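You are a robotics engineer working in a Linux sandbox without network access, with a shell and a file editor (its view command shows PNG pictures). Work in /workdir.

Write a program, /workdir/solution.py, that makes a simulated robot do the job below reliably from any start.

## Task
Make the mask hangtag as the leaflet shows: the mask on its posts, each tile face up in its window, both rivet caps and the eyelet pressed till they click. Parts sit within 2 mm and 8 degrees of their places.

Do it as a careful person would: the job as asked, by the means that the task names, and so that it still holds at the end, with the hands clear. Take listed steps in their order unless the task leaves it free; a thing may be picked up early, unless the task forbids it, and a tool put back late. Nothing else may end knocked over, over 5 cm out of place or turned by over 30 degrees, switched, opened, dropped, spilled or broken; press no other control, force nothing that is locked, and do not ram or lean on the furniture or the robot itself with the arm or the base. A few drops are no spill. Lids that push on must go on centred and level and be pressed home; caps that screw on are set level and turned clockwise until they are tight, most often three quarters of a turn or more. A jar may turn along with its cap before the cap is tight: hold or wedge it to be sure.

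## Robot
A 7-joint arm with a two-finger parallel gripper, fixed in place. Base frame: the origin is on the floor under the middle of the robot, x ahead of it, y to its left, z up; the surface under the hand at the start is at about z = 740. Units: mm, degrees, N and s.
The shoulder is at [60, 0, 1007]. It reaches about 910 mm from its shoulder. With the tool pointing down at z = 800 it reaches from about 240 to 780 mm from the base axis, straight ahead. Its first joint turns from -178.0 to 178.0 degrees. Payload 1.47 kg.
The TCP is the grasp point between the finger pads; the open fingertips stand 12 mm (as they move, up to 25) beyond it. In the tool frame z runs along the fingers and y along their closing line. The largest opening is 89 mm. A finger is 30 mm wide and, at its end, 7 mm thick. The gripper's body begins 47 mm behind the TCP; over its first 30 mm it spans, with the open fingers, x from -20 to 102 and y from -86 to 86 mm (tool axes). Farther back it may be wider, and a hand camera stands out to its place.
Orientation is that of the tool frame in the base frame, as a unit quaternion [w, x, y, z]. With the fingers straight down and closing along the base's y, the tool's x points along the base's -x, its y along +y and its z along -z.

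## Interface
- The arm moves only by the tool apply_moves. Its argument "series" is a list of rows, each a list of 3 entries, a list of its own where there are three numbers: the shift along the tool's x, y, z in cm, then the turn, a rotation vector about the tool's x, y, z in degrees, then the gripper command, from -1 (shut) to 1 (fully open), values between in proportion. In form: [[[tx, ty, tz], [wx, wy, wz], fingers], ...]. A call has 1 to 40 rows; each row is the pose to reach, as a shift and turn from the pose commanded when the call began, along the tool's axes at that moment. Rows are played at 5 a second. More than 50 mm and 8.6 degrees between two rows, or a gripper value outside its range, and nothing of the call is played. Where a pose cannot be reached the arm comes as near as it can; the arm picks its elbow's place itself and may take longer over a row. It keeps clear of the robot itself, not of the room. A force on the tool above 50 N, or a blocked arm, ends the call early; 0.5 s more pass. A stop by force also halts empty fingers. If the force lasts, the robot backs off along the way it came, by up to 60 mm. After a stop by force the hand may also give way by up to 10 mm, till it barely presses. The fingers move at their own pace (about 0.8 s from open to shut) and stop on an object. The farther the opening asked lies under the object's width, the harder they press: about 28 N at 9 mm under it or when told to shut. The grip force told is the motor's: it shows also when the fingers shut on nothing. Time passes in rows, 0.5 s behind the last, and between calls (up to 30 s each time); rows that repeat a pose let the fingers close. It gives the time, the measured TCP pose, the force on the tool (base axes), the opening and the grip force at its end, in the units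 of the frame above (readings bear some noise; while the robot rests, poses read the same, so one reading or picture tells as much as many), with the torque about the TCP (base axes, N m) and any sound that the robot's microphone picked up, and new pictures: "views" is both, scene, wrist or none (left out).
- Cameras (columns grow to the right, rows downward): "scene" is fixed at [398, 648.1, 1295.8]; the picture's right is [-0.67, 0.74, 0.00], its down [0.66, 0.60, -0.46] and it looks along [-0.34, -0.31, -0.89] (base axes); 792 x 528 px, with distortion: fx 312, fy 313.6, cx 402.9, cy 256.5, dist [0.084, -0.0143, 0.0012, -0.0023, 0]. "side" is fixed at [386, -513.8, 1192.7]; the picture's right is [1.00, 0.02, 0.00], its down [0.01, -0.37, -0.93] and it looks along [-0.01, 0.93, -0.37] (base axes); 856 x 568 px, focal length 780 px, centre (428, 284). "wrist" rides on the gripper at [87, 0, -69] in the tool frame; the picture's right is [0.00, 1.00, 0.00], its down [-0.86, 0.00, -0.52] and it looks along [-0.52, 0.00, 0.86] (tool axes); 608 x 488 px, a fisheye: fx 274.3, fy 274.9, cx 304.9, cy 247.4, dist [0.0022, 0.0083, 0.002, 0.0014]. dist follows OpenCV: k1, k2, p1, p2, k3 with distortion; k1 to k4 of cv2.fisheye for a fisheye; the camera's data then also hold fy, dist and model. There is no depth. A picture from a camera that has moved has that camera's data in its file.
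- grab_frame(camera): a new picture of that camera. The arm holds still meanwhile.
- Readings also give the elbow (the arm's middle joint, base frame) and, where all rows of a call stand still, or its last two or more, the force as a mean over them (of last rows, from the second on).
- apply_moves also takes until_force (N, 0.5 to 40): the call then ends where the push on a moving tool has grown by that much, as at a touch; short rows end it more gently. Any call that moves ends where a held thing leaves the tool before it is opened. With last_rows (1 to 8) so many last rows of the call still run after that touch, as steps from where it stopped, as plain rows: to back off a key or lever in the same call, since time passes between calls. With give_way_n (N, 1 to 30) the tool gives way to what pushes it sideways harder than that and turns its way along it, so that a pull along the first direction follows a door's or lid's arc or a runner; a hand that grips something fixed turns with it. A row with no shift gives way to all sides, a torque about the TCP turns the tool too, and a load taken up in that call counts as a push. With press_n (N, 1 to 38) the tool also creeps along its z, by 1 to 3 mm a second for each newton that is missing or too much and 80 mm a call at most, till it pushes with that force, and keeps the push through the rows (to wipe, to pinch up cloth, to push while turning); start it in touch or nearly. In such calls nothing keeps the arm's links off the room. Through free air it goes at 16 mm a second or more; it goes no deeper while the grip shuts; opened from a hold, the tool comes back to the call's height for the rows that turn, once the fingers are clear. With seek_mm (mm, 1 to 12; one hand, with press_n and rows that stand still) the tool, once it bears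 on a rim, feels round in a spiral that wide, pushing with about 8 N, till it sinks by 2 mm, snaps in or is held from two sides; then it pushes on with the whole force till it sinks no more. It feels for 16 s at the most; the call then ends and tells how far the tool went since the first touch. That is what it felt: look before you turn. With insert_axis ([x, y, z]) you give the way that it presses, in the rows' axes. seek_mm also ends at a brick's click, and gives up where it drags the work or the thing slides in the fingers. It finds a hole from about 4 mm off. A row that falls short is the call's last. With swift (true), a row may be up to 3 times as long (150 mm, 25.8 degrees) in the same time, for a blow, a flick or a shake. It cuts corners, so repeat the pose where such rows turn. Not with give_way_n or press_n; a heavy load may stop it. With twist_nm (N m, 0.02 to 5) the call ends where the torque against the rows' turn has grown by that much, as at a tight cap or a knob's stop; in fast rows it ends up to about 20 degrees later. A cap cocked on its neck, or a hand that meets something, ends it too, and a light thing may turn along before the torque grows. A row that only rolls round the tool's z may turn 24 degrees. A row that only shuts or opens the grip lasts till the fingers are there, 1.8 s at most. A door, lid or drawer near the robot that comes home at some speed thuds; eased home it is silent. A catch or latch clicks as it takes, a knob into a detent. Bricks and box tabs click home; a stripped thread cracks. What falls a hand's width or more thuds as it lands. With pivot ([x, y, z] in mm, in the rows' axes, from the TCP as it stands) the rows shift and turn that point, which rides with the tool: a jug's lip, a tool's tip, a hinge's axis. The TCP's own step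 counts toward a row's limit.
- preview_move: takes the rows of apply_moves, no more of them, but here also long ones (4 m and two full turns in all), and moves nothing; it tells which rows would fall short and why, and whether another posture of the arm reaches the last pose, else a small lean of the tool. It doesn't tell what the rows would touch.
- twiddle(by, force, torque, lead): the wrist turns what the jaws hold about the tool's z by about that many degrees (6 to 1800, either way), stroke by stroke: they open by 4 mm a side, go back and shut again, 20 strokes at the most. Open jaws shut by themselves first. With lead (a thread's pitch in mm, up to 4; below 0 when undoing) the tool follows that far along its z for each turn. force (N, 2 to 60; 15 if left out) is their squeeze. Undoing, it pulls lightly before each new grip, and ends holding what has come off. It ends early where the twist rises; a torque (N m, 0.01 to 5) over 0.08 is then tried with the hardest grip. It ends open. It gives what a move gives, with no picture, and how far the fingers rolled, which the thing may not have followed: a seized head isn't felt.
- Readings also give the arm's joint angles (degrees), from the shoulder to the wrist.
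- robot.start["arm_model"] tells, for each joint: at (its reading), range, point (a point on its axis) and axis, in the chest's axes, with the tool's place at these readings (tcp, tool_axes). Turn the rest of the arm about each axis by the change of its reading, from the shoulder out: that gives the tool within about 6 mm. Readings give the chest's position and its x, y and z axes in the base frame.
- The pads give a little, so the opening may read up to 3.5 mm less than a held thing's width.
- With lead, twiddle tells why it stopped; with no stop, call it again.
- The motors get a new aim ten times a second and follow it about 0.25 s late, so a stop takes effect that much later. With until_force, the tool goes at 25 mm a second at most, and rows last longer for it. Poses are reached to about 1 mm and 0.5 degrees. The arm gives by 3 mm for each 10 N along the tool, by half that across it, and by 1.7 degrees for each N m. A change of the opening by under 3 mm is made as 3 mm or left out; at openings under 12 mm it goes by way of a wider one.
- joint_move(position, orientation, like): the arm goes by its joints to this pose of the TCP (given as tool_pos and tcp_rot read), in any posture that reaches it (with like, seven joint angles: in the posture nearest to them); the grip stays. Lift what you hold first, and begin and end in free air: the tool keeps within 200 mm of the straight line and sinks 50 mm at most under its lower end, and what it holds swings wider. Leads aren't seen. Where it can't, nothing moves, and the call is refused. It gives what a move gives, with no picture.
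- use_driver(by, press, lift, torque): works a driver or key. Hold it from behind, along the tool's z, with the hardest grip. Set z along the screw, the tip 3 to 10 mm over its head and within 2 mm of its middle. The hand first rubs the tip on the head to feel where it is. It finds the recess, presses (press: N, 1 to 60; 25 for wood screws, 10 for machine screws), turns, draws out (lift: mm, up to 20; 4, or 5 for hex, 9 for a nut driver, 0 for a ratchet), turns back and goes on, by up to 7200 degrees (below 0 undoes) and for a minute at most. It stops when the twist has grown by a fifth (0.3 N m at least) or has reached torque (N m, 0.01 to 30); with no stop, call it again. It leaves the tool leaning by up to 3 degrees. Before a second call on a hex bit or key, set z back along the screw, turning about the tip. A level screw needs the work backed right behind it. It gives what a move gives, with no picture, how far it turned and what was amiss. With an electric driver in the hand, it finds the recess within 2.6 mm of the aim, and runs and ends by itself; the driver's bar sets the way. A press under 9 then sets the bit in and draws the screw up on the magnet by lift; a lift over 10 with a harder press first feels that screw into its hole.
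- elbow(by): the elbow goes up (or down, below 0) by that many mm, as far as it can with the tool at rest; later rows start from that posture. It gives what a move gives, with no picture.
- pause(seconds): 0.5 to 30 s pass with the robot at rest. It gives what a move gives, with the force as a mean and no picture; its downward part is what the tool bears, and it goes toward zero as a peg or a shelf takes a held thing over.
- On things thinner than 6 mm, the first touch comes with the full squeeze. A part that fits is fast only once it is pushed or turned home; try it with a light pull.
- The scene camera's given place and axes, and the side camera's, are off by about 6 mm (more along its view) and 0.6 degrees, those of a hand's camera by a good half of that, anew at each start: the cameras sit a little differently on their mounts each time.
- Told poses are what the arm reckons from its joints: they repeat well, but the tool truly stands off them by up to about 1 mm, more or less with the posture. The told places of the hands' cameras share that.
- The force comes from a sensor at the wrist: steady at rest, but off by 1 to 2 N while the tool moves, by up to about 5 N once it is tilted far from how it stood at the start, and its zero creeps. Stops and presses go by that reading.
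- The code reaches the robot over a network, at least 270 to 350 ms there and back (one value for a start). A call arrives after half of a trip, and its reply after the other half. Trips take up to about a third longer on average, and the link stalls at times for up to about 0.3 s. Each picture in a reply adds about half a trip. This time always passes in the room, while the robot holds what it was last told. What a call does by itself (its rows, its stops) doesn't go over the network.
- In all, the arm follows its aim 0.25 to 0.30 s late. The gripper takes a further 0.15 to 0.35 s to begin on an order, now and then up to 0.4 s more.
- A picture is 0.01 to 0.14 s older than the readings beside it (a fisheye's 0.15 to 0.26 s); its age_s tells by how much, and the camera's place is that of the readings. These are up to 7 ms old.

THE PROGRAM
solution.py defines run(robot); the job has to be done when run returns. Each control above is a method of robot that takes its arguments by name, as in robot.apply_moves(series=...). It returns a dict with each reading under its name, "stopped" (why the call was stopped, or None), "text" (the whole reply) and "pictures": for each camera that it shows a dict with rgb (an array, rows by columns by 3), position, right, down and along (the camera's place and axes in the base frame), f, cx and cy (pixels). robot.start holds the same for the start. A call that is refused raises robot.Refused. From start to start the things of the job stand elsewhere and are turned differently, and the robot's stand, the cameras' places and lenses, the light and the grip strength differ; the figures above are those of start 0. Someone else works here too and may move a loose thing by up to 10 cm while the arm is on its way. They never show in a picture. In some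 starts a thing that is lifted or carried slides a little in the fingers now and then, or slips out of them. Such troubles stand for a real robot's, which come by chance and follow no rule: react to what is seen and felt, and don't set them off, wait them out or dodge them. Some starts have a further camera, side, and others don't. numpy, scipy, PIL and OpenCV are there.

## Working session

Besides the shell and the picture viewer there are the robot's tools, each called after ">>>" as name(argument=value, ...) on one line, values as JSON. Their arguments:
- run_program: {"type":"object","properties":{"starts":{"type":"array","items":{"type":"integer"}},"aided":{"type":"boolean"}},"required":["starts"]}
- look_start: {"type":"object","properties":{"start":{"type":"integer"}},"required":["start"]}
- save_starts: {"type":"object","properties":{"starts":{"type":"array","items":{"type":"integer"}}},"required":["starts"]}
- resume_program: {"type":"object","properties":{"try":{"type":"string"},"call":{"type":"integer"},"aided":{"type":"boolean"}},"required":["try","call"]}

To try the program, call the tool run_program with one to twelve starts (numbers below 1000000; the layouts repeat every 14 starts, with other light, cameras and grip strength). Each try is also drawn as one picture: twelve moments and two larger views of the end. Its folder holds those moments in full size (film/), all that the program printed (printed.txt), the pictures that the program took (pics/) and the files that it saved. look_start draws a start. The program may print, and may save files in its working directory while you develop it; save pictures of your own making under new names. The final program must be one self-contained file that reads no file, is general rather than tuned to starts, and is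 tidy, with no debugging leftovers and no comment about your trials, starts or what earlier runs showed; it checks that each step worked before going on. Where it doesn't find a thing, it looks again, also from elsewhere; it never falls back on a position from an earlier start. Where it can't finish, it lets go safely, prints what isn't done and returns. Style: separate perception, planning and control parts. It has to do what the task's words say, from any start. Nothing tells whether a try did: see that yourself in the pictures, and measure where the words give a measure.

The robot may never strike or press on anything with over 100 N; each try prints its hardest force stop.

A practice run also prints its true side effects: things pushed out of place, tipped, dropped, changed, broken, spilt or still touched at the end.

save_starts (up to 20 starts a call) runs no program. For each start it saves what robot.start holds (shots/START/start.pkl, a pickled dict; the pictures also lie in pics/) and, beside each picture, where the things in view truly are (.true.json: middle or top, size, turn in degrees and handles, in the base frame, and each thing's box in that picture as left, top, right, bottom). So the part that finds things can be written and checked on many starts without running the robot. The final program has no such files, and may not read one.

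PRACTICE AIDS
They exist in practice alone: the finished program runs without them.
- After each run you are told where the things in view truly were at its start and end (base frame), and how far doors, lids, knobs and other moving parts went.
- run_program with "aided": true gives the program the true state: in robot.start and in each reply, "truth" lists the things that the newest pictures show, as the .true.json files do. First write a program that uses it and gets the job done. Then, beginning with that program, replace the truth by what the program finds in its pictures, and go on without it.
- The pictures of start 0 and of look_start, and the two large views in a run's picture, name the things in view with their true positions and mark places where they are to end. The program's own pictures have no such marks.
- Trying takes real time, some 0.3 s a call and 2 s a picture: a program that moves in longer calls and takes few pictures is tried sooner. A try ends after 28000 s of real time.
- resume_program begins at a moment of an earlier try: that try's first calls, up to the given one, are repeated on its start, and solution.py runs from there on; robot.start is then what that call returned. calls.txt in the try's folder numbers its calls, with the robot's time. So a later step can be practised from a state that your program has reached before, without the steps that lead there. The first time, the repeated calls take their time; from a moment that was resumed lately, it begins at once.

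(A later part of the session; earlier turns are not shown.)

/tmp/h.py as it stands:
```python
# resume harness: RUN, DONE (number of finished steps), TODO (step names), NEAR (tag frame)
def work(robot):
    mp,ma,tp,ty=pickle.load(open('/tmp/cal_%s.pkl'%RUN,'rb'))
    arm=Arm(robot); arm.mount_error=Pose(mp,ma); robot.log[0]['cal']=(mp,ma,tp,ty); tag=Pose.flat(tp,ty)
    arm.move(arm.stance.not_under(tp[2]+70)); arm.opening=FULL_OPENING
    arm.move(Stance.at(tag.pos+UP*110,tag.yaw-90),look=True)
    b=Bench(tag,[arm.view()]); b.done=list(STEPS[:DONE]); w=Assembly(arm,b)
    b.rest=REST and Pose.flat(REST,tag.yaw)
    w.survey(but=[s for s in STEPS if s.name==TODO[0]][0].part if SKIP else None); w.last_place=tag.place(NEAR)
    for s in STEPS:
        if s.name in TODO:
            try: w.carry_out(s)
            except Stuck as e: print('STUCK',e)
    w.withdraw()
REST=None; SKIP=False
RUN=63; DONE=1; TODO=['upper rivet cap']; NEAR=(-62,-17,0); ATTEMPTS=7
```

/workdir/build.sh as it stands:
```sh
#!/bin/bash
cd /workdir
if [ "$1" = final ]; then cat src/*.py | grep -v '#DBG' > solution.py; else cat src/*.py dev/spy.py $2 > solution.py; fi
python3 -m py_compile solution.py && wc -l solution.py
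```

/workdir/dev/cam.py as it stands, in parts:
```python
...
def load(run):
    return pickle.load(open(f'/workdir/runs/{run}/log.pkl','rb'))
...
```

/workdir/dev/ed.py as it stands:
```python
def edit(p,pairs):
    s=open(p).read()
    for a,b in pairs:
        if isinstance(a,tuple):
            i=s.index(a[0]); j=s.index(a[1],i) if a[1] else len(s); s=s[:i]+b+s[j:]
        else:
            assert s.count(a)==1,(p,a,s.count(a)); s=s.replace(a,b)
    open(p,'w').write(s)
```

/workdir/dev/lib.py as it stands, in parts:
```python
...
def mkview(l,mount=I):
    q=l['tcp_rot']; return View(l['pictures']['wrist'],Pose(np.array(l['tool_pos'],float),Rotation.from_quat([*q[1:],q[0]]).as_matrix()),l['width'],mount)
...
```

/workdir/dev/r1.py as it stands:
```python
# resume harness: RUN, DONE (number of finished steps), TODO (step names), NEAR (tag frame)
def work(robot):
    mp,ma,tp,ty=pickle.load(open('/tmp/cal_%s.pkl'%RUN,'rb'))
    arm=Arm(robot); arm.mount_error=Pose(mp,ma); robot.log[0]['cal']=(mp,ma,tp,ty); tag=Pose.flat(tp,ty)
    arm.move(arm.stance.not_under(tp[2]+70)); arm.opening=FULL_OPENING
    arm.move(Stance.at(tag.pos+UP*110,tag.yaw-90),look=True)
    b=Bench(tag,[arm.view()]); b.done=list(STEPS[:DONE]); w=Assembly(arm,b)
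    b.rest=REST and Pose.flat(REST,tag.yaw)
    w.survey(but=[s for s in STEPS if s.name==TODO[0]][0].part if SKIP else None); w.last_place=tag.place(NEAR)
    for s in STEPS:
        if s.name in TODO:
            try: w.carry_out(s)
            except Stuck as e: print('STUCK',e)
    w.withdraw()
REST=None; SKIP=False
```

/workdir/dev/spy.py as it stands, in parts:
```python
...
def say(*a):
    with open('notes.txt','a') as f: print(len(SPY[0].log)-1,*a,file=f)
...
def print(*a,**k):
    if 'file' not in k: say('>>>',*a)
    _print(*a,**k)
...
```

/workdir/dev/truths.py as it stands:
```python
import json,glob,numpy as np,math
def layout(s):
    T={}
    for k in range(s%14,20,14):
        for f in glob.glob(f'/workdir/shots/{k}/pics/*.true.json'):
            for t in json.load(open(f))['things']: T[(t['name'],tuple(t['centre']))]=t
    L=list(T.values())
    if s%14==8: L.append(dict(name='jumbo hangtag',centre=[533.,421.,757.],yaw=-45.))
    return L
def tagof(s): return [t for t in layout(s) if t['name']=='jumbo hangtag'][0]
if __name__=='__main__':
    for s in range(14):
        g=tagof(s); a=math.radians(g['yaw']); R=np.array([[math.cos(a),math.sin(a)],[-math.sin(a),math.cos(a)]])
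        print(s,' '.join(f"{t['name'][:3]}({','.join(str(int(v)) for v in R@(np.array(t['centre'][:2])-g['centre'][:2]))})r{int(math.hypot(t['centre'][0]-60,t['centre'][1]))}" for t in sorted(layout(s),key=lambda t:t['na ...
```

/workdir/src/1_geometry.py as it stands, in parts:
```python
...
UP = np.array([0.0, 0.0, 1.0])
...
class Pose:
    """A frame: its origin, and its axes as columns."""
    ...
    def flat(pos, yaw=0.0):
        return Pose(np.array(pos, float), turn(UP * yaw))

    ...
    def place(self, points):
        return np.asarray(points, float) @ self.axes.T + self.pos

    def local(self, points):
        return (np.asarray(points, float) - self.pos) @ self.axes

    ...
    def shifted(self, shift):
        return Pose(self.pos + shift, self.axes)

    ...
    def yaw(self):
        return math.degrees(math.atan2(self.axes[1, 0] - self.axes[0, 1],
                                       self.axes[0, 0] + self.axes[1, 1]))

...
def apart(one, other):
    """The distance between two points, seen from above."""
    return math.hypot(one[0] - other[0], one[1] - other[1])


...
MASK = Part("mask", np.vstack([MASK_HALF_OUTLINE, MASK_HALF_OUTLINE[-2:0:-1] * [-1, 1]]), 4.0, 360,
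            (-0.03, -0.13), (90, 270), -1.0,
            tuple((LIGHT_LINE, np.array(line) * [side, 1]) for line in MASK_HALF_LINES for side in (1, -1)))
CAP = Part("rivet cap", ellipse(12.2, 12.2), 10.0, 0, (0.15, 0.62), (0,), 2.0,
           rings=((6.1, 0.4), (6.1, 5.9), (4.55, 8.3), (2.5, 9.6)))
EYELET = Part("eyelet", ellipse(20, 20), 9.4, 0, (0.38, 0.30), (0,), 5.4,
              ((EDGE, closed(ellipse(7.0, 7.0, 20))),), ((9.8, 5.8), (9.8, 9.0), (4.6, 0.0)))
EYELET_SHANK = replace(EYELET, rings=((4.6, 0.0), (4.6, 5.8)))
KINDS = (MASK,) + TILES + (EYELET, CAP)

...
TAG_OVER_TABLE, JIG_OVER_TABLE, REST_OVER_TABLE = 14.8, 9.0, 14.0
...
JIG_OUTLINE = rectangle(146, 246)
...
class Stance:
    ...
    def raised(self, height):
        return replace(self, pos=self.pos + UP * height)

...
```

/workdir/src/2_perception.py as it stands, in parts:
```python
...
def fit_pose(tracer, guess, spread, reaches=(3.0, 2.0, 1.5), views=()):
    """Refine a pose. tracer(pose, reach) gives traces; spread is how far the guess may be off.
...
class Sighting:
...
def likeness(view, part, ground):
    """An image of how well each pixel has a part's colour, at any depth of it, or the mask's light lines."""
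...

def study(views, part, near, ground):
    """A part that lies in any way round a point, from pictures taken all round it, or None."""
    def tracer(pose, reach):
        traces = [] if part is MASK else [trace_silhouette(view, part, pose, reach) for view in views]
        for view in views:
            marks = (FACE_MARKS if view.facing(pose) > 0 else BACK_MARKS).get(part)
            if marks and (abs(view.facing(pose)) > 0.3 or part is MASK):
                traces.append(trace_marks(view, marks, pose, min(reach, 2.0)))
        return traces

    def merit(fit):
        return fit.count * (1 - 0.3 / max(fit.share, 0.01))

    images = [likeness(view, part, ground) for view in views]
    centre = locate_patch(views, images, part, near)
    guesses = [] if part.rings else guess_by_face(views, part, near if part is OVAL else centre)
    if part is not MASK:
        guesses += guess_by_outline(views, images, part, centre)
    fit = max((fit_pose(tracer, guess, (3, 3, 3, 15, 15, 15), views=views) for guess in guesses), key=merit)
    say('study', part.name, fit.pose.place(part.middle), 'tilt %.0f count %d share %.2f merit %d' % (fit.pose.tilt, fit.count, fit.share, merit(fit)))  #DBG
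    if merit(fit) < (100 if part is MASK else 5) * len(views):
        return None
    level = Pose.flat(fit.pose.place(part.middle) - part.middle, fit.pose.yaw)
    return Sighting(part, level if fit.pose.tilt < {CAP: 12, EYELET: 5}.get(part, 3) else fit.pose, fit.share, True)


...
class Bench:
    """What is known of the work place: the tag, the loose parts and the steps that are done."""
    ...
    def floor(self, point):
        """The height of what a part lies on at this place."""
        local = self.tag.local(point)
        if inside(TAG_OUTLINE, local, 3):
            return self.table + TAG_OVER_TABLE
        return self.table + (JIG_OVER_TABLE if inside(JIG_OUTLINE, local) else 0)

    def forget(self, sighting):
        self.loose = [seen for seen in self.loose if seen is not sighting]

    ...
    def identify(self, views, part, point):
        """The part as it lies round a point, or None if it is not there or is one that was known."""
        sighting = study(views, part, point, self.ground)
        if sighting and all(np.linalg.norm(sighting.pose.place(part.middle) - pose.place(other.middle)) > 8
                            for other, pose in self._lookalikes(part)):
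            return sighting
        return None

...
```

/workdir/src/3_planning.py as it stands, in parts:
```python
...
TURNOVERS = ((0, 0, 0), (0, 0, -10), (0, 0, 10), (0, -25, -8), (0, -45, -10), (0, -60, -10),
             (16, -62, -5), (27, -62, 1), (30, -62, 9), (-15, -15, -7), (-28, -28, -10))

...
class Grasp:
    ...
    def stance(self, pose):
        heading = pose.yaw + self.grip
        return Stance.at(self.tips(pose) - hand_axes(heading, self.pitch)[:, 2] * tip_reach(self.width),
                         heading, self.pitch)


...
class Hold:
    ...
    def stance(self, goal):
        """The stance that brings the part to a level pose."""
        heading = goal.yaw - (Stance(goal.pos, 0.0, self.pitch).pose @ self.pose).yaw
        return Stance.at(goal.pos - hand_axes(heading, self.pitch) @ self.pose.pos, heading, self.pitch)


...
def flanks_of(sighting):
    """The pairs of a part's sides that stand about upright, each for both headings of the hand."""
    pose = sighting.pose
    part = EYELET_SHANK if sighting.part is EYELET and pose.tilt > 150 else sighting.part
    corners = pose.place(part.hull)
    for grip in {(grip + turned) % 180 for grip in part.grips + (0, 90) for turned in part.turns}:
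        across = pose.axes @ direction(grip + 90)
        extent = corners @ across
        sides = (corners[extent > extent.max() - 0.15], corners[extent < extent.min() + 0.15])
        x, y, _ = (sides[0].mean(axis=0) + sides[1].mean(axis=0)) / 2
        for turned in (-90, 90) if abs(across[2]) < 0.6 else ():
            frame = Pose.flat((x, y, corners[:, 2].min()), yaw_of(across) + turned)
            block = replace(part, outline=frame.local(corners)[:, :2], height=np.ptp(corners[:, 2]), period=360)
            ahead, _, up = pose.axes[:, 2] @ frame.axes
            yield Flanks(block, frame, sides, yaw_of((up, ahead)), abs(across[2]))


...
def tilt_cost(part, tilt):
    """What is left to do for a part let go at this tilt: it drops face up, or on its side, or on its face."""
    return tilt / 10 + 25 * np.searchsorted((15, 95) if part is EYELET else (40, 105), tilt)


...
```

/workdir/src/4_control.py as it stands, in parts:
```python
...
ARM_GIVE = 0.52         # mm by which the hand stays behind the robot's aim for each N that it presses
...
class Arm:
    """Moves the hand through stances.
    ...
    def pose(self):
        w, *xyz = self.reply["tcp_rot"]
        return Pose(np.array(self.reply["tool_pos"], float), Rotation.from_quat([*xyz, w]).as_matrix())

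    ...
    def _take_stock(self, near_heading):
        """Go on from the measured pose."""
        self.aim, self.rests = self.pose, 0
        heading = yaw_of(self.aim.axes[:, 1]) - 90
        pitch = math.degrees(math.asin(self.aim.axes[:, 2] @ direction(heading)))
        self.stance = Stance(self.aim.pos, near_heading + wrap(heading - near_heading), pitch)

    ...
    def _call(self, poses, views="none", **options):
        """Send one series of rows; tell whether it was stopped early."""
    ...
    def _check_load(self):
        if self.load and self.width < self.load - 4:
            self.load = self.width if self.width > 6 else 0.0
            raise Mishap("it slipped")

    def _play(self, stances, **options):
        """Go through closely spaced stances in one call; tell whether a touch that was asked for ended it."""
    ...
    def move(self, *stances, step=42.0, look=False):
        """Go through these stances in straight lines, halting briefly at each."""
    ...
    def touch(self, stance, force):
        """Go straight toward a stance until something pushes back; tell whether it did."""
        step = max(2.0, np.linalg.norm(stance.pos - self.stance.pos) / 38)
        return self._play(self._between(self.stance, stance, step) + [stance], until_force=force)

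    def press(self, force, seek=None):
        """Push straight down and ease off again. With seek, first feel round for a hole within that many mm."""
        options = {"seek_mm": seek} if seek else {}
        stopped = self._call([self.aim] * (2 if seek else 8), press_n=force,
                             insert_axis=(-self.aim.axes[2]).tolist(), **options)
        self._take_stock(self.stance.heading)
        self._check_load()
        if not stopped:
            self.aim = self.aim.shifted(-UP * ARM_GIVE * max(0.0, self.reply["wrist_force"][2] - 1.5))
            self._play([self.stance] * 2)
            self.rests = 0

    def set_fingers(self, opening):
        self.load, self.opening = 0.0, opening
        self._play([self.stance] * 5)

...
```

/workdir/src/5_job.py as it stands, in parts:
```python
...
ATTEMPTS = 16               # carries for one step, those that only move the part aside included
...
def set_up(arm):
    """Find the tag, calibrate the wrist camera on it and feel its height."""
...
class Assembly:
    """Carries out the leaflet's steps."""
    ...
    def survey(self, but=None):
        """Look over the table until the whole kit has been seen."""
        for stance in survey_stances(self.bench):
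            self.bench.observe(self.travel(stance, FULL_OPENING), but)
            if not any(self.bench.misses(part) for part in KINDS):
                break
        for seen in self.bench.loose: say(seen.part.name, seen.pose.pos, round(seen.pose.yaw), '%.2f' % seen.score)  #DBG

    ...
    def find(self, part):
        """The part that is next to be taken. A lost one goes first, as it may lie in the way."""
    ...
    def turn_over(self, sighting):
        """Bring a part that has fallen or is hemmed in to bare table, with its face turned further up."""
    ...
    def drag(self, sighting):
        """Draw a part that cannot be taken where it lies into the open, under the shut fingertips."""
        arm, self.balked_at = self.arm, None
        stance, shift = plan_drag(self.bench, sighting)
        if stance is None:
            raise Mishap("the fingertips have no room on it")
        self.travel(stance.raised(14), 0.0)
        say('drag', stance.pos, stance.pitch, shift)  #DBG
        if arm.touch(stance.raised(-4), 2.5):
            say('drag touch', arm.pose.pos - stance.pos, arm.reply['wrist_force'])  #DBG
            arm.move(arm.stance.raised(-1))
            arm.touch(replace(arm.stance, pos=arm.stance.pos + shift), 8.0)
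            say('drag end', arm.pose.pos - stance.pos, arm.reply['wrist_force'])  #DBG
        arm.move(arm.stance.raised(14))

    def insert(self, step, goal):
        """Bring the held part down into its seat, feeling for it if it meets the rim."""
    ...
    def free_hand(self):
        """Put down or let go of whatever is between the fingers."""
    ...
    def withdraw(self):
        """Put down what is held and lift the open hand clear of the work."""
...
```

```bash
cd /workdir; cat > /tmp/p.py <<'EOF'
import sys; sys.path.insert(0,'dev')
from ed import edit
edit('src/2_perception.py',[
("def study(views, part, near, ground):","def study(views, part, near, bench):"),
("""        return fit.count * (1 - 0.3 / max(fit.share, 0.01))

    images = [likeness(view, part, ground) for view in views]""","""        sunk = max(0.0, bench.depth_in_floor(fit.pose.place(part.hull)) - 0.8)
        return fit.count * (1 - 0.3 / max(fit.share, 0.01)) / (1 + sunk ** 2)

    images = [likeness(view, part, bench.ground) for view in views]"""),
("""    fit = max((fit_pose(tracer, guess, (3, 3, 3, 15, 15, 15), views=views) for guess in guesses), key=merit)
""","""    fits = [fit_pose(tracer, guess, (3, 3, 3, 15, 15, 15), views=views) for guess in guesses]
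    if part.rings:
        upright = Pose.flat(np.r_[centre[:2], bench.floor(centre)])
        fits.append(fit_pose(tracer, upright, (2, 2, 0.3, 0.3, 0.3, 0.01), (5, 3, 2, 1.5), views))
    fit = max(fits, key=merit)
"""),
("study(views, part, point, self.ground)","study(views, part, point, self)"),
("""    def forget(self, sighting):""",'''    def depth_in_floor(self, points):
        """How deep the lowest of these points would lie in the table or the jig."""
        over_jig = (np.abs(self.tag.local(points)[:, :2]) < JIG_OUTLINE.max(axis=0) - 2).all(axis=1)
        return float((self.table + JIG_OVER_TABLE * over_jig - points[:, 2]).max())

    def forget(self, sighting):'''),
])
edit('src/4_control.py',[
(("    def press(self, force, seek=None):","    def set_fingers("),'''    def press(self, force, seek=None, slide=np.zeros(3)):
        """Push straight down and ease off again.

        With seek, first feel round for a hole within that many mm; with slide, move that way while pushing.
        """
        options = {"seek_mm": seek} if seek else {}
        shares = (0, 0) if seek else (0, 0, 0.1, 0.25, 0.45, 0.65, 0.85, 1)
        stopped = self._call([self.aim.shifted(slide * share) for share in shares], press_n=force,
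                             insert_axis=(-self.aim.axes[2]).tolist(), **options)
        self._take_stock(self.stance.heading)
        self._check_load()
        if not stopped:
            self.aim = self.aim.shifted(-UP * ARM_GIVE * max(0.0, self.reply["wrist_force"][2] - 1.5))
            self._play([self.stance] * 2)
            self.rests = 0

''')])
edit('src/5_job.py',[
("""            arm.move(arm.stance.raised(-1))
            arm.touch(replace(arm.stance, pos=arm.stance.pos + shift), 8.0)
""","""            arm.press(3.0, slide=shift)
""")])
EOF
python3 /tmp/p.py
cat > dev/g3.py <<'EOF'
import sys; sys.path.insert(0,'dev')
import lib; from lib import *
from multiprocessing import Pool
cv2.setNumThreads(1)
C=pickle.load(open('/tmp/ring_cases.pkl','rb')); lib.say=lambda *a:None
def one(c):
    part=CAP if c['name']=='rivet cap' else EYELET; views=[mkview(l,Pose(*c['m'])) for l in c['V']]
    b=Bench.__new__(Bench); b.tag=Pose.flat(*c['tag']); b.table=b.tag.pos[2]-14.8; b.ground=c['g']
    s=study(views,part,c['c'],b)
    if s is None: return '%s %d %s true %d NONE'%(c['run'],c['k'],c['name'],c['t']['tilt'])
    e=s.pose.place(part.middle)-c['t']['centre']
    if abs(s.pose.tilt-c['t']['tilt'])>8 or np.abs(e).max()>1.6: return '%s %d %s true %d seen %.0f %s'%(c['run'],c['k'],c['name'],c['t']['tilt'],s.pose.tilt,e)
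with Pool(2) as p: R=p.map(one,C)
print(len(R)); print('\n'.join(filter(None,R)))
EOF
time OMP_NUM_THREADS=1 python3 dev/g3.py
```

```text
90
023_start63 19 rivet cap true 0 seen 13 [ 0.52 -0.06 -0.22]
023_start63 48 rivet cap true 0 seen 14 [-0.36  0.65 -0.23]
real	4m6.416s
user	7m48.146s
sys	0m3.662s
```

```bash
cd /workdir; sed -i 's/{CAP: 12, EYELET: 5}/{CAP: 16, EYELET: 5}/' src/2_perception.py; cat > /tmp/x.py <<'EOF'
RUN=63; DONE=1; TODO=['upper rivet cap']; NEAR=(-62,-17,0); ATTEMPTS=7
EOF
cat dev/r1.py /tmp/x.py > /tmp/h.py; ./build.sh dev /tmp/h.py; cat > dev/n.sh <<'EOF'
#!/bin/bash
grep -v -E "suspect| search |^[0-9]+ (mask|round|square|oval|oblong|arched|triang|eyelet|rivet)|held \[| w [0-9]|the tool went" /workdir/runs/$1/notes.txt | sed -E 's/ count .* merit/ m/; s/  +/ /g' | cut -c1-140
EOF
chmod +x dev/n.sh
```

```text
1946 solution.py
```

>>> resume_program(try="021_start63", call=60, aided=true)

```text
start 63: the program ran to its end; ended at 444 s after 90 calls; force stops 0; side effects: none; picture: runs/024_start63/film.png
truly, at the start (base frame, mm): chipboard mask middle [389.0, 545.0, 756.0], turned -45.0 degrees; round tile middle [702.0, 133.0, 745.0], turned -45.0 degrees; square tile middle [527.0, 213.0, 745.0], turned 113.0 degrees; oval tile middle [603.0, 77.0, 745.0], turned 116.0 degrees; oblong tile middle [357.0, 385.0, 745.0], turned 26.0 degrees; arched tile middle [757.0, 260.0, 745.0], turned -174.0 degrees; triangular tile middle [628.0, 300.0, 745.0], turned -11.0 degrees; rivet cap middle [403.0, 459.0, 745.0], turned 146.0 degrees; rivet cap middle [261.0, 472.0, 745.0], turned 73.0 degrees; eyelet middle [290.0, 593.0, 745.0], turned -54.0 degrees; jumbo hangtag middle [498.0, 386.0, 757.0], turned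 -45.0 degrees
truly, at the end (base frame, mm): chipboard mask middle [454.0, 369.0, 757.0], turned -45.0 degrees; round tile middle [702.0, 133.0, 745.0], turned -45.0 degrees; square tile middle [527.0, 213.0, 745.0], turned 113.0 degrees; oval tile middle [603.0, 77.0, 745.0], turned 116.0 degrees; oblong tile middle [357.0, 385.0, 745.0], turned 26.0 degrees; arched tile middle [757.0, 260.0, 745.0], turned -174.0 degrees; triangular tile middle [628.0, 300.0, 745.0], turned -11.0 degrees; rivet cap middle [475.0, 390.0, 764.0], turned -30.0 degrees; rivet cap middle [261.0, 472.0, 745.0], turned 73.0 degrees; eyelet middle [290.0, 593.0, 745.0], turned -54.0 degrees; jumbo hangtag middle [499.0, 385.0, 757.0], turned -45.0 degrees; hangtag leaflet middle [630.0, 602.0, 873.0], turned -47.0 degrees
upper rivet cap: there is no way to take it where it lies
```

```bash
cd /workdir; dev/n.sh 024_start63
```

```text
14 ===== upper rivet cap
19 study rivet cap [443.8 418. 753.7] tilt 10 m 20
19 true [443.0, 418.0, 754.0] tilt 0 yaw 138.0 | seen yaw -2
33 >>> upper rivet cap: there is no way to take it where it lies
38 study rivet cap [443.8 417.6 754. ] tilt 0 m 20
38 true [443.0, 418.0, 754.0] tilt 0 yaw 138.0 | seen yaw -0
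42 drag [443.8 417.6 782.8] 0 [-28. 0. 0.]
43 drag touch [-0.1 -0. 0.5] [-0.2, -0.2, 0.5]
45 drag end [-27.7 -0. -0.7] [-0.5, -0.6, 0.0]
55 study rivet cap [433.4 419.6 753.8] tilt 10 m 87
55 true [433.0, 419.0, 754.0] tilt 0 yaw 139.0 | seen yaw 21
55 turnover cost 4.1 tilt 0 take 0 put 0 aside 10 tip 0.3 width 12.2 spare 14.0 rolls 73 -75 [433.4 419.6 749.2] [399.5 442.3 765.7]
72 study rivet cap [394.2 450.2 745.5] tilt 1 m 132
72 true [394.0, 450.0, 745.0] tilt 0 yaw -69.0 | seen yaw -21
72 plan seat cost 0.1 grip 180 pitch 0 tip 2.0 spare 14.0 rolls 73 28 [394.2 450.2 740.5] [475.4 390.7 759.1]
82 touch [0. 0.4 1.9]
83 ['heard: snap'] 12.1
84 grip press [476.5 391.1 783.9] 1
```

```bash
cd /workdir; cat > /tmp/p.py <<'EOF'
import sys; sys.path.insert(0,'dev')
from ed import edit
edit('src/2_perception.py',[
("""    def merit(fit):
        sunk = max(0.0, bench.depth_in_floor(fit.pose.place(part.hull)) - 0.8)
        return fit.count * (1 - 0.3 / max(fit.share, 0.01)) / (1 + sunk ** 2)
""","""    def merit(fit):
        return fit.count * (1 - 0.3 / max(fit.share, 0.01))

    def credit(fit):
        sunk = max(0.0, bench.depth_in_floor(fit.pose.place(part.hull)) - 0.8)
        return merit(fit) / (1 + sunk ** 2)
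"""),
("    fit = max(fits, key=merit)\n","    fit = max(fits, key=credit)\n"),
("    if merit(fit) < (100 if part is MASK else 5) * len(views):","    if max(map(merit, fits)) < (100 if part is MASK else 5) * len(views):"),
])
EOF
python3 /tmp/p.py; cat > /tmp/x.py <<'EOF'
RUN=64; DONE=4; TODO=['oval tile']; NEAR=(87,-19,0); ATTEMPTS=7
EOF
cat dev/r1.py /tmp/x.py > /tmp/h.py; ./build.sh dev /tmp/h.py
```

```text
1949 solution.py
```

>>> resume_program(try="021_start64", call=280, aided=true)

```text
start 64: the program ran to its end; ended at 1140 s after 85 calls; force stops 0; side effects: none; picture: runs/025_start64/film.png
truly, at the start (base frame, mm): chipboard mask middle [424.0, 578.0, 756.0], turned -22.0 degrees; round tile middle [647.0, 273.0, 745.0], turned 8.0 degrees; square tile middle [711.0, 259.0, 745.0], turned -17.0 degrees; oval tile middle [547.0, 238.0, 745.0], turned -127.0 degrees; oblong tile middle [383.0, 452.0, 745.0], turned 8.0 degrees; arched tile middle [515.0, 550.0, 745.0], turned -125.0 degrees; triangular tile middle [604.0, 219.0, 745.0], turned 122.0 degrees; rivet cap middle [368.0, 361.0, 745.0], turned -132.0 degrees; rivet cap middle [343.0, 608.0, 745.0], turned 57.0 degrees; eyelet middle [241.0, 551.0, 745.0], turned -105.0 degrees
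truly, at the end (base frame, mm): chipboard mask middle [489.0, 405.0, 757.0], turned -45.0 degrees; round tile middle [598.0, 435.0, 757.0], turned 105.0 degrees; square tile middle [711.0, 259.0, 745.0], turned -17.0 degrees; oval tile middle [559.0, 396.0, 757.0], turned -45.0 degrees; oblong tile middle [383.0, 452.0, 745.0], turned 8.0 degrees; arched tile middle [515.0, 550.0, 745.0], turned -125.0 degrees; triangular tile middle [604.0, 219.0, 745.0], turned 122.0 degrees; rivet cap middle [510.0, 425.0, 764.0], turned -147.0 degrees; rivet cap middle [467.0, 382.0, 764.0], turned 156.0 degrees; eyelet middle [241.0, 551.0, 745.0], turned -105.0 degrees; jumbo hangtag middle [534.0, 420.0, 757.0], turned -45.0 degrees; hangtag leaflet middle [650.0, 718.0, 873.0], turned -54.0 degrees
oval tile: there is no way to take it where it lies
```

```bash
cd /workdir; dev/n.sh 025_start64; cat > /tmp/x.py <<'EOF'
RUN=66; DONE=5; TODO=['square tile']; NEAR=(81,-19,0); ATTEMPTS=7
EOF
cat dev/r1.py /tmp/x.py > /tmp/h.py; ./build.sh dev /tmp/h.py
```

```text
12 ===== oval tile
17 study oval tile [581.5 345.9 747.6] tilt 89 m 113
17 true [582.0, 346.0, 748.0] tilt 90 yaw -156.0 | seen yaw 17
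29 >>> oval tile: there is no way to take it where it lies
34 study oval tile [581.8 345.9 747.8] tilt 89 m 117
34 true [582.0, 346.0, 748.0] tilt 90 yaw -156.0 | seen yaw 17
38 drag [580.4 345.4 780.4] 0 [ 19.8 -19.8 0. ]
39 drag touch [ 0. -0.4 0.7] [-0.7, -0.8, 1.4]
41 drag end [ 19. -20.2 1. ] [-1.1, -0.9, 0.9]
51 study oval tile [588.1 338.5 747.9] tilt 90 m 105
51 true [588.0, 339.0, 748.0] tilt 90 yaw -155.0 | seen yaw 18
51 turnover cost 7.0 tilt 90 take 0 put -60 aside -10 tip 0.5 width 26.5 spare 14.0 rolls 96 -75 [588.1 338.5 739.3] [614. 319.6 766.2]
71 study oval tile [612.9 322.5 744.9] tilt 0 m 241
71 true [613.0, 323.0, 745.0] tilt 0 yaw 6.0 | seen yaw 5
71 plan seat cost 0.0 grip 180 pitch 0 tip 5.5 spare 14.0 rolls 24 83 [612.9 322.5 739.4] [558.3 396. 751.4]
78 touch [ 0.1 0.5 -0.3]
84 seated? oval tile [-0.3 0.2 -0.2] yaw -0.5 tilt 0.4 64 1.00
1949 solution.py
```

>>> resume_program(try="021_start66", call=298, aided=true)

```text
start 66: the program ran to its end; ended at 1045 s after 51 calls; force stops 0; side effects: none; picture: runs/026_start66/film.png
truly, at the start (base frame, mm): chipboard mask middle [389.0, 615.0, 756.0], turned -45.0 degrees; round tile middle [392.0, 499.0, 745.0], turned -38.0 degrees; square tile middle [669.0, 248.0, 745.0], turned -142.0 degrees; oval tile middle [352.0, 341.0, 745.0], turned -116.0 degrees; oblong tile middle [553.0, 158.0, 745.0], turned 145.0 degrees; arched tile middle [799.0, 315.0, 745.0], turned -150.0 degrees; triangular tile middle [588.0, 280.0, 745.0], turned -93.0 degrees; rivet cap middle [463.0, 260.0, 745.0], turned -30.0 degrees; rivet cap middle [308.0, 502.0, 745.0], turned 171.0 degrees; eyelet middle [282.0, 455.0, 745.0], turned -73.0 degrees; jumbo hangtag middle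 [498.0, 456.0, 757.0], turned -45.0 degrees; spacer middle [781.0, 4.0, 744.0], turned -45.0 degrees
truly, at the end (base frame, mm): chipboard mask middle [455.0, 441.0, 757.0], turned -45.0 degrees; round tile middle [563.0, 472.0, 757.0], turned 98.0 degrees; square tile middle [543.0, 451.0, 757.0], turned -135.0 degrees; oval tile middle [523.0, 432.0, 757.0], turned -45.0 degrees; oblong tile middle [553.0, 158.0, 745.0], turned 145.0 degrees; arched tile middle [799.0, 315.0, 745.0], turned -150.0 degrees; triangular tile middle [588.0, 280.0, 745.0], turned -93.0 degrees; rivet cap middle [432.0, 418.0, 764.0], turned 76.0 degrees; rivet cap middle [475.0, 462.0, 764.0], turned 116.0 degrees; eyelet middle [282.0, 455.0, 745.0], turned -73.0 degrees; jumbo hangtag middle [499.0, 457.0, 757.0], turned -45.0 degrees; hangtag leaflet middle [702.0, 659.0, 873.0], turned -38.0 degrees
```

```bash
cd /workdir; dev/n.sh 026_start66
```

```text
14 ===== square tile
19 study square tile [540. 385.1 749.5] tilt 90 m 105
19 true [541.0, 385.0, 749.0] tilt 90 yaw 45.0 | seen yaw -44
19 turnover cost 7.5 tilt 90 take 16 put -62 aside -5 tip 9.3 width 19.1 spare 14.0 rolls 81 -77 [540. 385.1 740. ] [569.2 326.7 765.1]
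39 study square tile [560.6 349.3 745.9] tilt 0 m 340
39 true [561.0, 349.0, 745.0] tilt 0 yaw -161.0 | seen yaw 19
39 plan seat cost 0.0 grip 180 pitch 0 tip 5.5 spare 14.0 rolls 15 -1 [560.6 349.3 740.4] [542. 451.4 751.3]
46 touch [-0.4 0.2 0. ]
50 seated? square tile [-0.2 -0.7 -0.4] yaw 0.4 tilt 0.7 64 1.00
```

```bash
cd /workdir; for d in runs/01[89]_* runs/02[01]_*; do echo -n "${d#runs/}: "; sed -n '/===== eyelet/,$p' $d/notes.txt | grep -E "DROP|true \[.*yaw [-0-9.]+ \||turnover|>>> e|snap" | grep -v purpose | sed -E 's/.*DROP ([a-z]+).*/| \1/; s/.*true .* tilt ([0-9]+) yaw.*/t\1/; s/.*take ([-0-9]+) put ([-0-9]+) aside ([-0-9]+) tip ([0-9.]+) width ([0-9]+).*/(\1,\2,\3,\4,w\5)/; s/.*snap.*/SNAP/; s/.*>>> eyelet: (.{0,22}).*/[\1]/' | tr '\n' ' ' | cut -c1-700; echo; done
```

```text
018_start56: 
018_start57: | tag t47 (0,-45,-10,5.3,w19) [it slipped] t180 (0,-60,-10,0.8,w19) t180 (0,-60,-10,0.8,w19) t180 (0,-60,-10,0.8,w19) t180 (0,-60,-10,0.8,w19) t180 (0,-60,-10,0.8,w19) t180 (0,-60,-10,0.8,w19) t180 (0,-60,-10,0.8,w19) (0,-60,-10,0.8,w19) t180 (0,-60,-10,0.8,w19) t180 (0,-60,-10,0.8,w19) t180 (0,-60,-10,0.8,w19) t180 (0,-60,-10,0.8,w19) t180 (0,-60,-10,0.8,w19) t180 (0,-60,-10,0.8,w19) 

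018_start58: 
019_start56: 
019_start58: 
019_start59: | seat SNAP 

019_start60: 
020_start58: | way t0 [it no longer lies wher] t0 [it no longer lies wher] t0 [it no longer lies wher] t0 [it no longer lies wher] t0 [it no longer lies wher] t0 [it no longer lies wher] t0 [it no longer lies wher] t0 [it no longer lies wher] t0 [it no longer lies wher] t0 (0,0,0,0.3,w19) t0 | tag t46 (0,-45,-10,7.3,w19) t0 [it slipped] t180 (30,-62,9,0.3,w9) t180 (30,-62,9,0.3,w9) t47 (0,-45,-10,0.3,w19) t0 SNAP 

020_start60: | table t46 (0,-25,-8,0.3,w19) t0 | tag t0 | table t90 (30,-62,9,11.3,w19) [the fingers closed to ] t90 (30,-62,9,11.3,w19) [the fingers closed to ] t74 (0,-60,-10,0.3,w19) [the fingers came down ] t90 (30,-62,9,0.3,w19) t0 SNAP 

020_start61: 
020_start62: | table t0 [it slipped] t46 (0,-45,-10,0.3,w19) t0 | table t0 SNAP 

021_start63: | table t180 (30,-62,9,0.3,w9) t180 (30,-62,9,0.3,w9) [it slipped] t46 (0,-45,-10,0.3,w19) t0 SNAP 

021_start64: | way t0 (0,0,0,7.3,w19) t0 SNAP 

021_start65: | table t180 (30,-62,9,0.3,w9) [the fingers closed to ] (30,-62,9,0.3,w9) t180 (30,-62,9,0.3,w9) [it slipped] t180 (30,-62,9,0.3,w9) t180 (30,-62,9,0.3,w9) t180 (30,-62,9,0.3,w9) t180 (30,-62,9,0.3,w9) [the fingers closed to ] t180 (30,-62,9,0.3,w9) [the fingers closed to ] (30,-62,9,0.3,w9) t180 (30,-62,9,0.3,w9) t180 (30,-62,9,0.3,w9) t180 (30,-62,9,0.3,w9) t180 (30,-62,9,0.3,w9) t180 (30,-62,9,0.3,w9) (30,-62,9,0.3,w9) 

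021_start66: | way t0 SNAP 
```

```bash
cd /workdir; cat > /tmp/q.py <<'EOF'
import sys,re; sys.path.insert(0,'dev')
from lib import *
for r in ('021_start65','020_start58'):
    L=load(r); N=open('runs/%s/notes.txt'%r).read().split('\n')
    ks=[int(l.split()[0]) for l in N if 'take 30 put -62' in l and 'width 9' in l]
    for k in ks[:6]:
        s=''
        for j in range(k+1,k+16):
            l=L[j]; t=[t for t in l.get('truth',[]) if t['name']=='eyelet']; q=l['tcp_rot']; P=Pose(np.array(l['tool_pos'],float),Rotation.from_quat([*q[1:],q[0]]).as_matrix())
            if l['pictures'] and t: s+=' | %d w%.1f p%.0f t%d %s'%(j,l['width'],180-P.tilt,t[0]['tilt'],P.local(t[0]['centre']).round(0))
        print(r,k,s[:230])
EOF
python3 /tmp/q.py
```

```text
021_start65 564  | 567 w22.9 p30 t180 [33. -0. 66.]
021_start65 578  | 587 w9.7 p62 t88 [11. -0. 28.]
021_start65 598  | 600 w23.1 p30 t180 [32. -1. 66.] | 607 w88.8 p0 t180 [ 61. -26. 116.] | 608 w88.8 p0 t180 [ 67.  22. 116.] | 609 w88.8 p0 t180 [ 4. -0. 72.] | 610 w88.8 p0 t180 [-1. -4. 72.] | 611 w88.8 p0 t180 [-4.  1. 72.] | 612 w88.8 p0 t18
021_start65 612  | 615 w23.1 p30 t180 [33. -1. 66.] | 620 w9.7 p62 t88 [11. -1. 27.] | 627 w88.8 p0 t180 [ 50. -12. 116.]
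021_start65 631  | 634 w22.9 p30 t180 [33. -0. 66.] | 639 w9.7 p62 t88 [12. -0. 27.] | 646 w88.8 p0 t180 [ 46. -12. 116.]
021_start65 650  | 652 w22.9 p30 t180 [33. -1. 66.] | 657 w10.1 p62 t88 [12.  0. 28.] | 664 w88.4 p0 t180 [ 52. -14. 116.] | 665 w88.4 p0 t180 [-4. -2. 71.]
020_start58 246  | 249 w23.1 p30 t180 [34. -1. 65.] | 253 w9.7 p62 t88 [11.  0. 28.] | 260 w88.9 p0 t180 [ 52. -13. 115.] | 261 w88.9 p0 t180 [-6.  1. 72.]
020_start58 264  | 267 w23.1 p30 t180 [34. -0. 65.] | 271 w9.9 p62 t88 [12.  0. 27.] | 276 w88.9 p0 t47 [ 46.   8. 113.] | 277 w88.9 p0 t47 [ 1.  1. 69.] | 278 w88.9 p0 t47 [-1.  1. 69.] | 279 w88.9 p0 t47 [-1. -1. 69.]
```

```bash
cd /workdir; cat > /tmp/p.py <<'EOF'
import sys; sys.path.insert(0,'dev')
from ed import edit
edit('src/1_geometry.py',[("EYELET_SHANK = replace(EYELET, rings=((4.6, 0.0), (4.6, 5.8)))\n","")])
edit('src/3_planning.py',[
("(30, -62, 9), (-15","(30, -62, 9), (-65, 36, -7.3), (-15"),
("""    pose = sighting.pose
    part = EYELET_SHANK if sighting.part is EYELET and pose.tilt > 150 else sighting.part
""","""    part, pose = sighting.part, sighting.pose
"""),
("(15, 95) if part is EYELET","(15, 85) if part is EYELET")])
EOF
python3 /tmp/p.py; cat > dev/r2.py <<'EOF'
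# turn one part onto its face again and again; the job's own code has to right it
def work(robot):
    global TURNOVERS
    arm=Arm(robot); b=set_up(arm); w=Assembly(arm,b); w.survey(); own=TURNOVERS
    for k in range(N):
        try:
            w.free_hand(); s=w.find(PART)
            if s.pose.tilt<1:
                say('DROP'); TURNOVERS=FLIP
                try: w.turn_over(s)
                finally: TURNOVERS=own
            elif w.balked_at is not None and apart(w.balked_at,w.last_place)<5: w.drag(s)
            else: w.turn_over(s)
        except Mishap as e: print(e)
    w.withdraw()
EOF
echo "PART=EYELET; N=16; FLIP=((-65,36,-7.3),)" > /tmp/x.py; cat dev/r2.py /tmp/x.py > /tmp/h.py; ./build.sh dev /tmp/h.py
cat > dev/flip.sh <<'EOF'
#!/bin/bash
for d in /workdir/runs/$1_start*; do echo -n "${d#*runs/}: "; grep -E "DROP|true \[.*yaw [-0-9.]+ \||turnover|>>> |snap|touched| drag \[|stopped in" $d/notes.txt | grep -v -E "purpose|it sank" | sed -E 's/.*DROP.*/|/; s/.*true .* tilt ([0-9]+) yaw.*/t\1/; s/.*take ([-0-9]+) put ([-0-9]+) aside ([-0-9]+) tip ([0-9.]+) width ([0-9]+).*/(\1,\2,\4)/; s/.*snap.*/SNAP/; s/.*>>> (.{0,32}).*/[\1]/; s/.*touched at \[.* ([-0-9.]+) *\]/T\1/; s/.* drag \[.*/DRAG/; s/.*(stopped in.{0,50}).*/<\1>/' | tr '\n' ' ' | cut -c1-1200; echo; done
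EOF
chmod +x dev/flip.sh
```

```text
1947 solution.py
```

>>> run_program(starts=[56,60], aided=true)

```text
start 56: the program ran to its end; ended at 1064 s after 294 calls; force stops 0; side effects: none; picture: runs/027_start56/film.png
truly, at the start (base frame, mm): chipboard mask middle [283.0, 509.0, 756.0], turned -45.0 degrees; round tile middle [500.0, 92.0, 745.0], turned 174.0 degrees; square tile middle [433.0, 79.0, 745.0], turned 79.0 degrees; oval tile middle [539.0, 231.0, 745.0], turned 63.0 degrees; oblong tile middle [481.0, 213.0, 745.0], turned 136.0 degrees; arched tile middle [592.0, 131.0, 745.0], turned 61.0 degrees; triangular tile middle [396.0, 187.0, 745.0], turned 113.0 degrees; rivet cap middle [472.0, 259.0, 745.0], turned -121.0 degrees; rivet cap middle [171.0, 306.0, 745.0], turned 133.0 degrees; eyelet middle [162.0, 531.0, 745.0], turned 36.0 degrees; jumbo hangtag middle [392.0, 350.0, 757.0], turned -45.0 degrees
truly, at the end (base frame, mm): chipboard mask middle [283.0, 509.0, 756.0], turned -45.0 degrees; round tile middle [500.0, 92.0, 745.0], turned 174.0 degrees; square tile middle [433.0, 79.0, 745.0], turned 79.0 degrees; oval tile middle [539.0, 231.0, 745.0], turned 63.0 degrees; oblong tile middle [481.0, 213.0, 745.0], turned 136.0 degrees; arched tile middle [592.0, 131.0, 745.0], turned 61.0 degrees; triangular tile middle [396.0, 187.0, 745.0], turned 113.0 degrees; rivet cap middle [472.0, 259.0, 745.0], turned -121.0 degrees; rivet cap middle [171.0, 306.0, 745.0], turned 133.0 degrees; eyelet middle [201.0, 444.0, 745.0], turned 43.0 degrees; jumbo hangtag middle [392.0, 350.0, 757.0], turned -45.0 degrees
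the fingers closed to 0 mm, not to 20 mm
the fingers closed to 10 mm, not to 19 mm

start 60: the program ran to its end; ended at 978 s after 283 calls; force stops 0; side effects: none; picture: runs/027_start60/film.png
truly, at the start (base frame, mm): chipboard mask middle [330.0, 473.0, 756.0], turned -44.0 degrees; round tile middle [256.0, 339.0, 745.0], turned 74.0 degrees; square tile middle [559.0, 29.0, 745.0], turned -178.0 degrees; oval tile middle [550.0, 262.0, 745.0], turned -138.0 degrees; oblong tile middle [676.0, 46.0, 745.0], turned 40.0 degrees; arched tile middle [480.0, 195.0, 745.0], turned 142.0 degrees; triangular tile middle [576.0, 81.0, 745.0], turned 82.0 degrees; rivet cap middle [206.0, 286.0, 745.0], turned -103.0 degrees; rivet cap middle [260.0, 396.0, 745.0], turned 147.0 degrees; eyelet middle [349.0, 407.0, 745.0], turned 97.0 degrees; jumbo hangtag middle [428.0, 315.0, 757.0], turned -45.0 degrees; hangtag leaflet middle [549.0, 519.0, 873.0], turned -47.0 degrees
truly, at the end (base frame, mm): chipboard mask middle [330.0, 473.0, 756.0], turned -44.0 degrees; round tile middle [256.0, 339.0, 745.0], turned 74.0 degrees; square tile middle [559.0, 29.0, 745.0], turned -178.0 degrees; oval tile middle [550.0, 262.0, 745.0], turned -138.0 degrees; oblong tile middle [676.0, 46.0, 745.0], turned 40.0 degrees; arched tile middle [480.0, 195.0, 745.0], turned 142.0 degrees; triangular tile middle [576.0, 81.0, 745.0], turned 82.0 degrees; rivet cap middle [206.0, 286.0, 745.0], turned -103.0 degrees; rivet cap middle [260.0, 396.0, 745.0], turned 147.0 degrees; eyelet middle [349.0, 407.0, 745.0], turned 97.0 degrees; jumbo hangtag middle [428.0, 315.0, 757.0], turned -45.0 degrees; hangtag leaflet middle [549.0, 519.0, 873.0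], turned -47.0 degrees
there is no way to take it where it lies
there is no way to take it where it lies
there is no way to take it where it lies
there is no way to take it where it lies
there is no way to take it where it lies
there is no way to take it where it lies
there is no way to take it where it lies
there is no way to take it where it lies
there is no way to take it where it lies
there is no way to take it where it lies
there is no way to take it where it lies
there is no way to take it where it lies
there is no way to take it where it lies
there is no way to take it where it lies
there is no way to take it where it lies
there is no way to take it where it lies
```

```bash
cd /workdir; dev/flip.sh 027
```

```text
027_start56: | (-65,36,0.3) [the fingers closed to 0 mm, not ] t0 | (-65,36,0.3) t180 (-65,36,0.3) t90 (16,-62,0.3) t0 | (-65,36,0.3) t46 (0,-45,0.3) t0 | (-65,36,0.3) t0 | (-65,36,0.3) t46 (0,-25,0.3) [the fingers closed to 10 mm, not] t90 DRAG t0 | (-65,36,6.3) t90 (16,-62,0.3) t0 | (-65,36,0.3) t0 | (-65,36,0.3) t0 | (-65,36,0.3) t90 (16,-62,0.3) 

027_start60: | [there is no way to take it where] t0 | [there is no way to take it where] t0 | [there is no way to take it where] t0 | [there is no way to take it where] t0 | [there is no way to take it where] t0 | [there is no way to take it where] t0 | [there is no way to take it where] t0 | [there is no way to take it where] t0 | [there is no way to take it where] t0 | [there is no way to take it where] t0 | [there is no way to take it where] t0 | [there is no way to take it where] t0 | [there is no way to take it where] t0 | [there is no way to take it where] t0 | [there is no way to take it where] t0 | [there is no way to take it where] 
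```

```bash
cd /workdir; cat > dev/g4.py <<'EOF'
import sys,re; sys.path.insert(0,'dev')
from lib import *
r=sys.argv[1]; L=load(r); N=open('runs/%s/notes.txt'%r).read().split('\n')
for k in [int(l.split()[0]) for l in N if sys.argv[2] in l]:
    s=''; n=0
    for j in range(k+1,min(len(L),k+16)):
        l=L[j]; t=[t for t in l.get('truth',[]) if sys.argv[3] in t['name']]; q=l['tcp_rot']; P=Pose(np.array(l['tool_pos'],float),Rotation.from_quat([*q[1:],q[0]]).as_matrix())
        if l['pictures'] and t and n<3: n+=1; s+=' | %d w%.1f p%.0f t%d %s'%(j,l['width'],180-P.tilt,t[0]['tilt'],P.local(t[0]['centre']).round(0))
    print(k,s[:160])
EOF
python3 dev/g4.py 027_start56 'put 36' eyelet
```

```text
17  | 18 w33.7 p65 t0 [-17. -41. 119.] | 25 w88.4 p0 t0 [121.  59. 116.] | 26 w88.4 p0 t0 [ -6. -11.  71.]
29  | 33 w34.1 p65 t0 [-53.  -1.  41.] | 37 w19.6 p36 t101 [-11.  -0.  22.] | 44 w88.9 p0 t180 [ 53. -18. 115.]
48  | 50 w34.1 p65 t180 [-53.  -1.  42.] | 55 w18.7 p36 t79 [-12.  -0.  23.] | 62 w88.9 p0 t90 [ 48.  -3. 111.]
83  | 87 w33.7 p65 t0 [-53.  -1.  41.] | 92 w19.6 p36 t101 [-10.  -1.  22.]
121  | 125 w33.7 p65 t0 [-53.  -1.  42.] | 130 w19.1 p36 t101 [-10.  -1.  22.]
141  | 143 w33.2 p65 t0 [-53.  -0.  41.] | 148 w19.6 p36 t101 [-11.   0.  22.] | 155 w88.9 p0 t46 [ 31.   5. 114.]
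186  | 188 w33.7 p65 t0 [-58.  -0.  44.] | 193 w19.6 p36 t101 [-17.   0.  24.] | 200 w88.9 p0 t90 [ 48.  -4. 110.]
221  | 225 w33.7 p65 t0 [-53.  -1.  41.] | 230 w19.6 p36 t101 [-11.  -1.  23.]
241  | 245 w33.7 p65 t0 [-52.   0.  41.] | 250 w19.1 p36 t101 [-11.   0.  22.]
261  | 265 w34.1 p65 t0 [-52.  -0.  41.] | 270 w19.6 p36 t101 [-11.  -0.  23.]
```

```bash
cd /workdir; cat > dev/r2.py <<'EOF'
# turn one part onto its face again and again; the job's own code has to right it
def work(robot):
    global tilt_cost
    arm=Arm(robot); b=set_up(arm); w=Assembly(arm,b); w.survey(); own=tilt_cost
    for k in range(N):
        try:
            w.free_hand(); s=w.find(PART)
            if w.balked_at is not None and apart(w.balked_at,w.last_place)<5: w.drag(s)
            elif s.pose.tilt<UNTIL:
                tilt_cost=lambda part,tilt: (180-tilt)/2
                try: w.turn_over(s)
                finally: tilt_cost=own
            else: say('DROP'); w.turn_over(s)
        except Mishap as e: print(e)
    w.withdraw()
EOF
echo "PART=EYELET; N=18; UNTIL=150" > /tmp/x.py; cat dev/r2.py /tmp/x.py > /tmp/h.py; ./build.sh dev /tmp/h.py
```

```text
1947 solution.py
```

>>> run_program(starts=[57,62], aided=true)

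```text
start 57: the program ran to its end; ended at 1197 s after 324 calls; force stops 0; side effects: none; picture: runs/028_start57/film.png
truly, at the start (base frame, mm): chipboard mask middle [246.0, 624.0, 756.0], turned -40.0 degrees; round tile middle [433.0, 330.0, 745.0], turned -129.0 degrees; square tile middle [528.0, 287.0, 745.0], turned -116.0 degrees; oval tile middle [537.0, 375.0, 745.0], turned 36.0 degrees; oblong tile middle [214.0, 344.0, 745.0], turned -114.0 degrees; arched tile middle [262.0, 515.0, 745.0], turned -82.0 degrees; triangular tile middle [343.0, 203.0, 745.0], turned -96.0 degrees; rivet cap middle [388.0, 319.0, 745.0], turned -125.0 degrees; rivet cap middle [285.0, 716.0, 745.0], turned 1.0 degrees; eyelet middle [183.0, 535.0, 745.0], turned 137.0 degrees; spacer middle [640.0, 4.0, 744.0], turned -45.0 degrees; blue ring middle [707.0, 57.0, 749.0], turned -45.0 degrees; spacer middle [686.0, -42.0, 744.0], turned -45.0 degrees; green ring middle [771.0, 121.0, 749.0], turned -45.0 degrees; jumbo hangtag middle [357.0, 456.0, 757.0], turned -45.0 degrees; screw handle middle [778.0, -14.0, 767.0], turned -45.0 degrees
truly, at the end (base frame, mm): chipboard mask middle [246.0, 624.0, 756.0], turned -40.0 degrees; round tile middle [433.0, 330.0, 745.0], turned -129.0 degrees; square tile middle [528.0, 287.0, 745.0], turned -116.0 degrees; oval tile middle [537.0, 375.0, 745.0], turned 36.0 degrees; oblong tile middle [214.0, 344.0, 745.0], turned -114.0 degrees; arched tile middle [262.0, 515.0, 745.0], turned -82.0 degrees; triangular tile middle [343.0, 203.0, 745.0], turned -96.0 degrees; rivet cap middle [388.0, 319.0, 745.0], turned -125.0 degrees; rivet cap middle [285.0, 716.0, 745.0], turned 1.0 degrees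; eyelet middle [120.0, 646.0, 745.0], turned 77.0 degrees; jumbo hangtag middle [357.0, 456.0, 757.0], turned -45.0 degrees; knurled nut middle [-50.0, 940.0, 748.0], turned -45.0 degrees; wooden hand grip middle [-134.0, 897.0, 771.0], turned 47.0 degrees; knurled nut middle [-7.0, 983.0, 748.0], turned -45.0 degrees; knurled nut middle [-92.0, 983.0, 748.0], turned -45.0 degrees; knurled nut middle [-50.0, 1025.0, 748.0], turned -45.0 degrees
it slipped

start 62: the program ran to its end; ended at 1200 s after 330 calls; force stops 0; side effects: none; picture: runs/028_start62/film.png
truly, at the start (base frame, mm): chipboard mask middle [285.0, 654.0, 756.0], turned -35.0 degrees; round tile middle [243.0, 499.0, 745.0], turned -159.0 degrees; square tile middle [548.0, 403.0, 745.0], turned 79.0 degrees; oval tile middle [602.0, 233.0, 745.0], turned -58.0 degrees; oblong tile middle [634.0, 393.0, 745.0], turned -6.0 degrees; arched tile middle [474.0, 376.0, 745.0], turned -6.0 degrees; triangular tile middle [450.0, 277.0, 745.0], turned 58.0 degrees; rivet cap middle [554.0, 501.0, 745.0], turned -60.0 degrees; rivet cap middle [180.0, 450.0, 745.0], turned -55.0 degrees; eyelet middle [277.0, 380.0, 745.0], turned -96.0 degrees
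truly, at the end (base frame, mm): chipboard mask middle [285.0, 654.0, 756.0], turned -35.0 degrees; round tile middle [243.0, 499.0, 745.0], turned -159.0 degrees; square tile middle [548.0, 403.0, 745.0], turned 79.0 degrees; oval tile middle [602.0, 233.0, 745.0], turned -58.0 degrees; oblong tile middle [634.0, 393.0, 745.0], turned -6.0 degrees; arched tile middle [474.0, 376.0, 745.0], turned -6.0 degrees; triangular tile middle [450.0, 277.0, 745.0], turned 58.0 degrees; rivet cap middle [554.0, 501.0, 745.0], turned -60.0 degrees; rivet cap middle [180.0, 450.0, 745.0], turned -55.0 degrees; eyelet middle [554.0, 264.0, 747.0], turned 82.0 degrees; jumbo hangtag middle [392.0, 492.0, 757.0], turned -45.0 degrees
```

```bash
cd /workdir; dev/flip.sh 028
```

```text
028_start57: (30,-62,2.3) t90 (27,-62,0.3) t180 | (-65,36,0.3) t0 (30,-62,0.3) <stopped in row 18: the held thing left the tool; the command> [it slipped] t180 | (-65,36,0.3) t90 (27,-62,0.3) t180 | (-65,36,0.3) t46 (27,-62,0.3) t180 | (-65,36,0.3) t90 (27,-62,0.3) t180 | (-65,36,0.3) t90 (27,-62,0.3) t180 | (-65,36,0.3) t90 (27,-62,0.3) t180 | (-65,36,0.3) t180 | (-65,36,0.3) t0 (30,-62,0.3) t90 (27,-62,0.3) 

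028_start62: (30,-62,2.3) t0 (30,-62,2.3) t0 (30,-62,2.3) t180 | (-65,36,0.3) t0 (30,-62,0.3) t90 (27,-62,0.3) t180 | (-65,36,0.3) t0 (30,-62,0.3) t0 (30,-62,0.3) t0 (30,-62,0.3) t90 (27,-62,0.3) t180 | (0,-60,0.3) t180 | (0,-60,0.3) t180 | (-65,36,0.3) t0 (30,-62,0.3) t0 (30,-62,0.3) t0 (30,-62,0.3) t0 (30,-62,0.3) 
```

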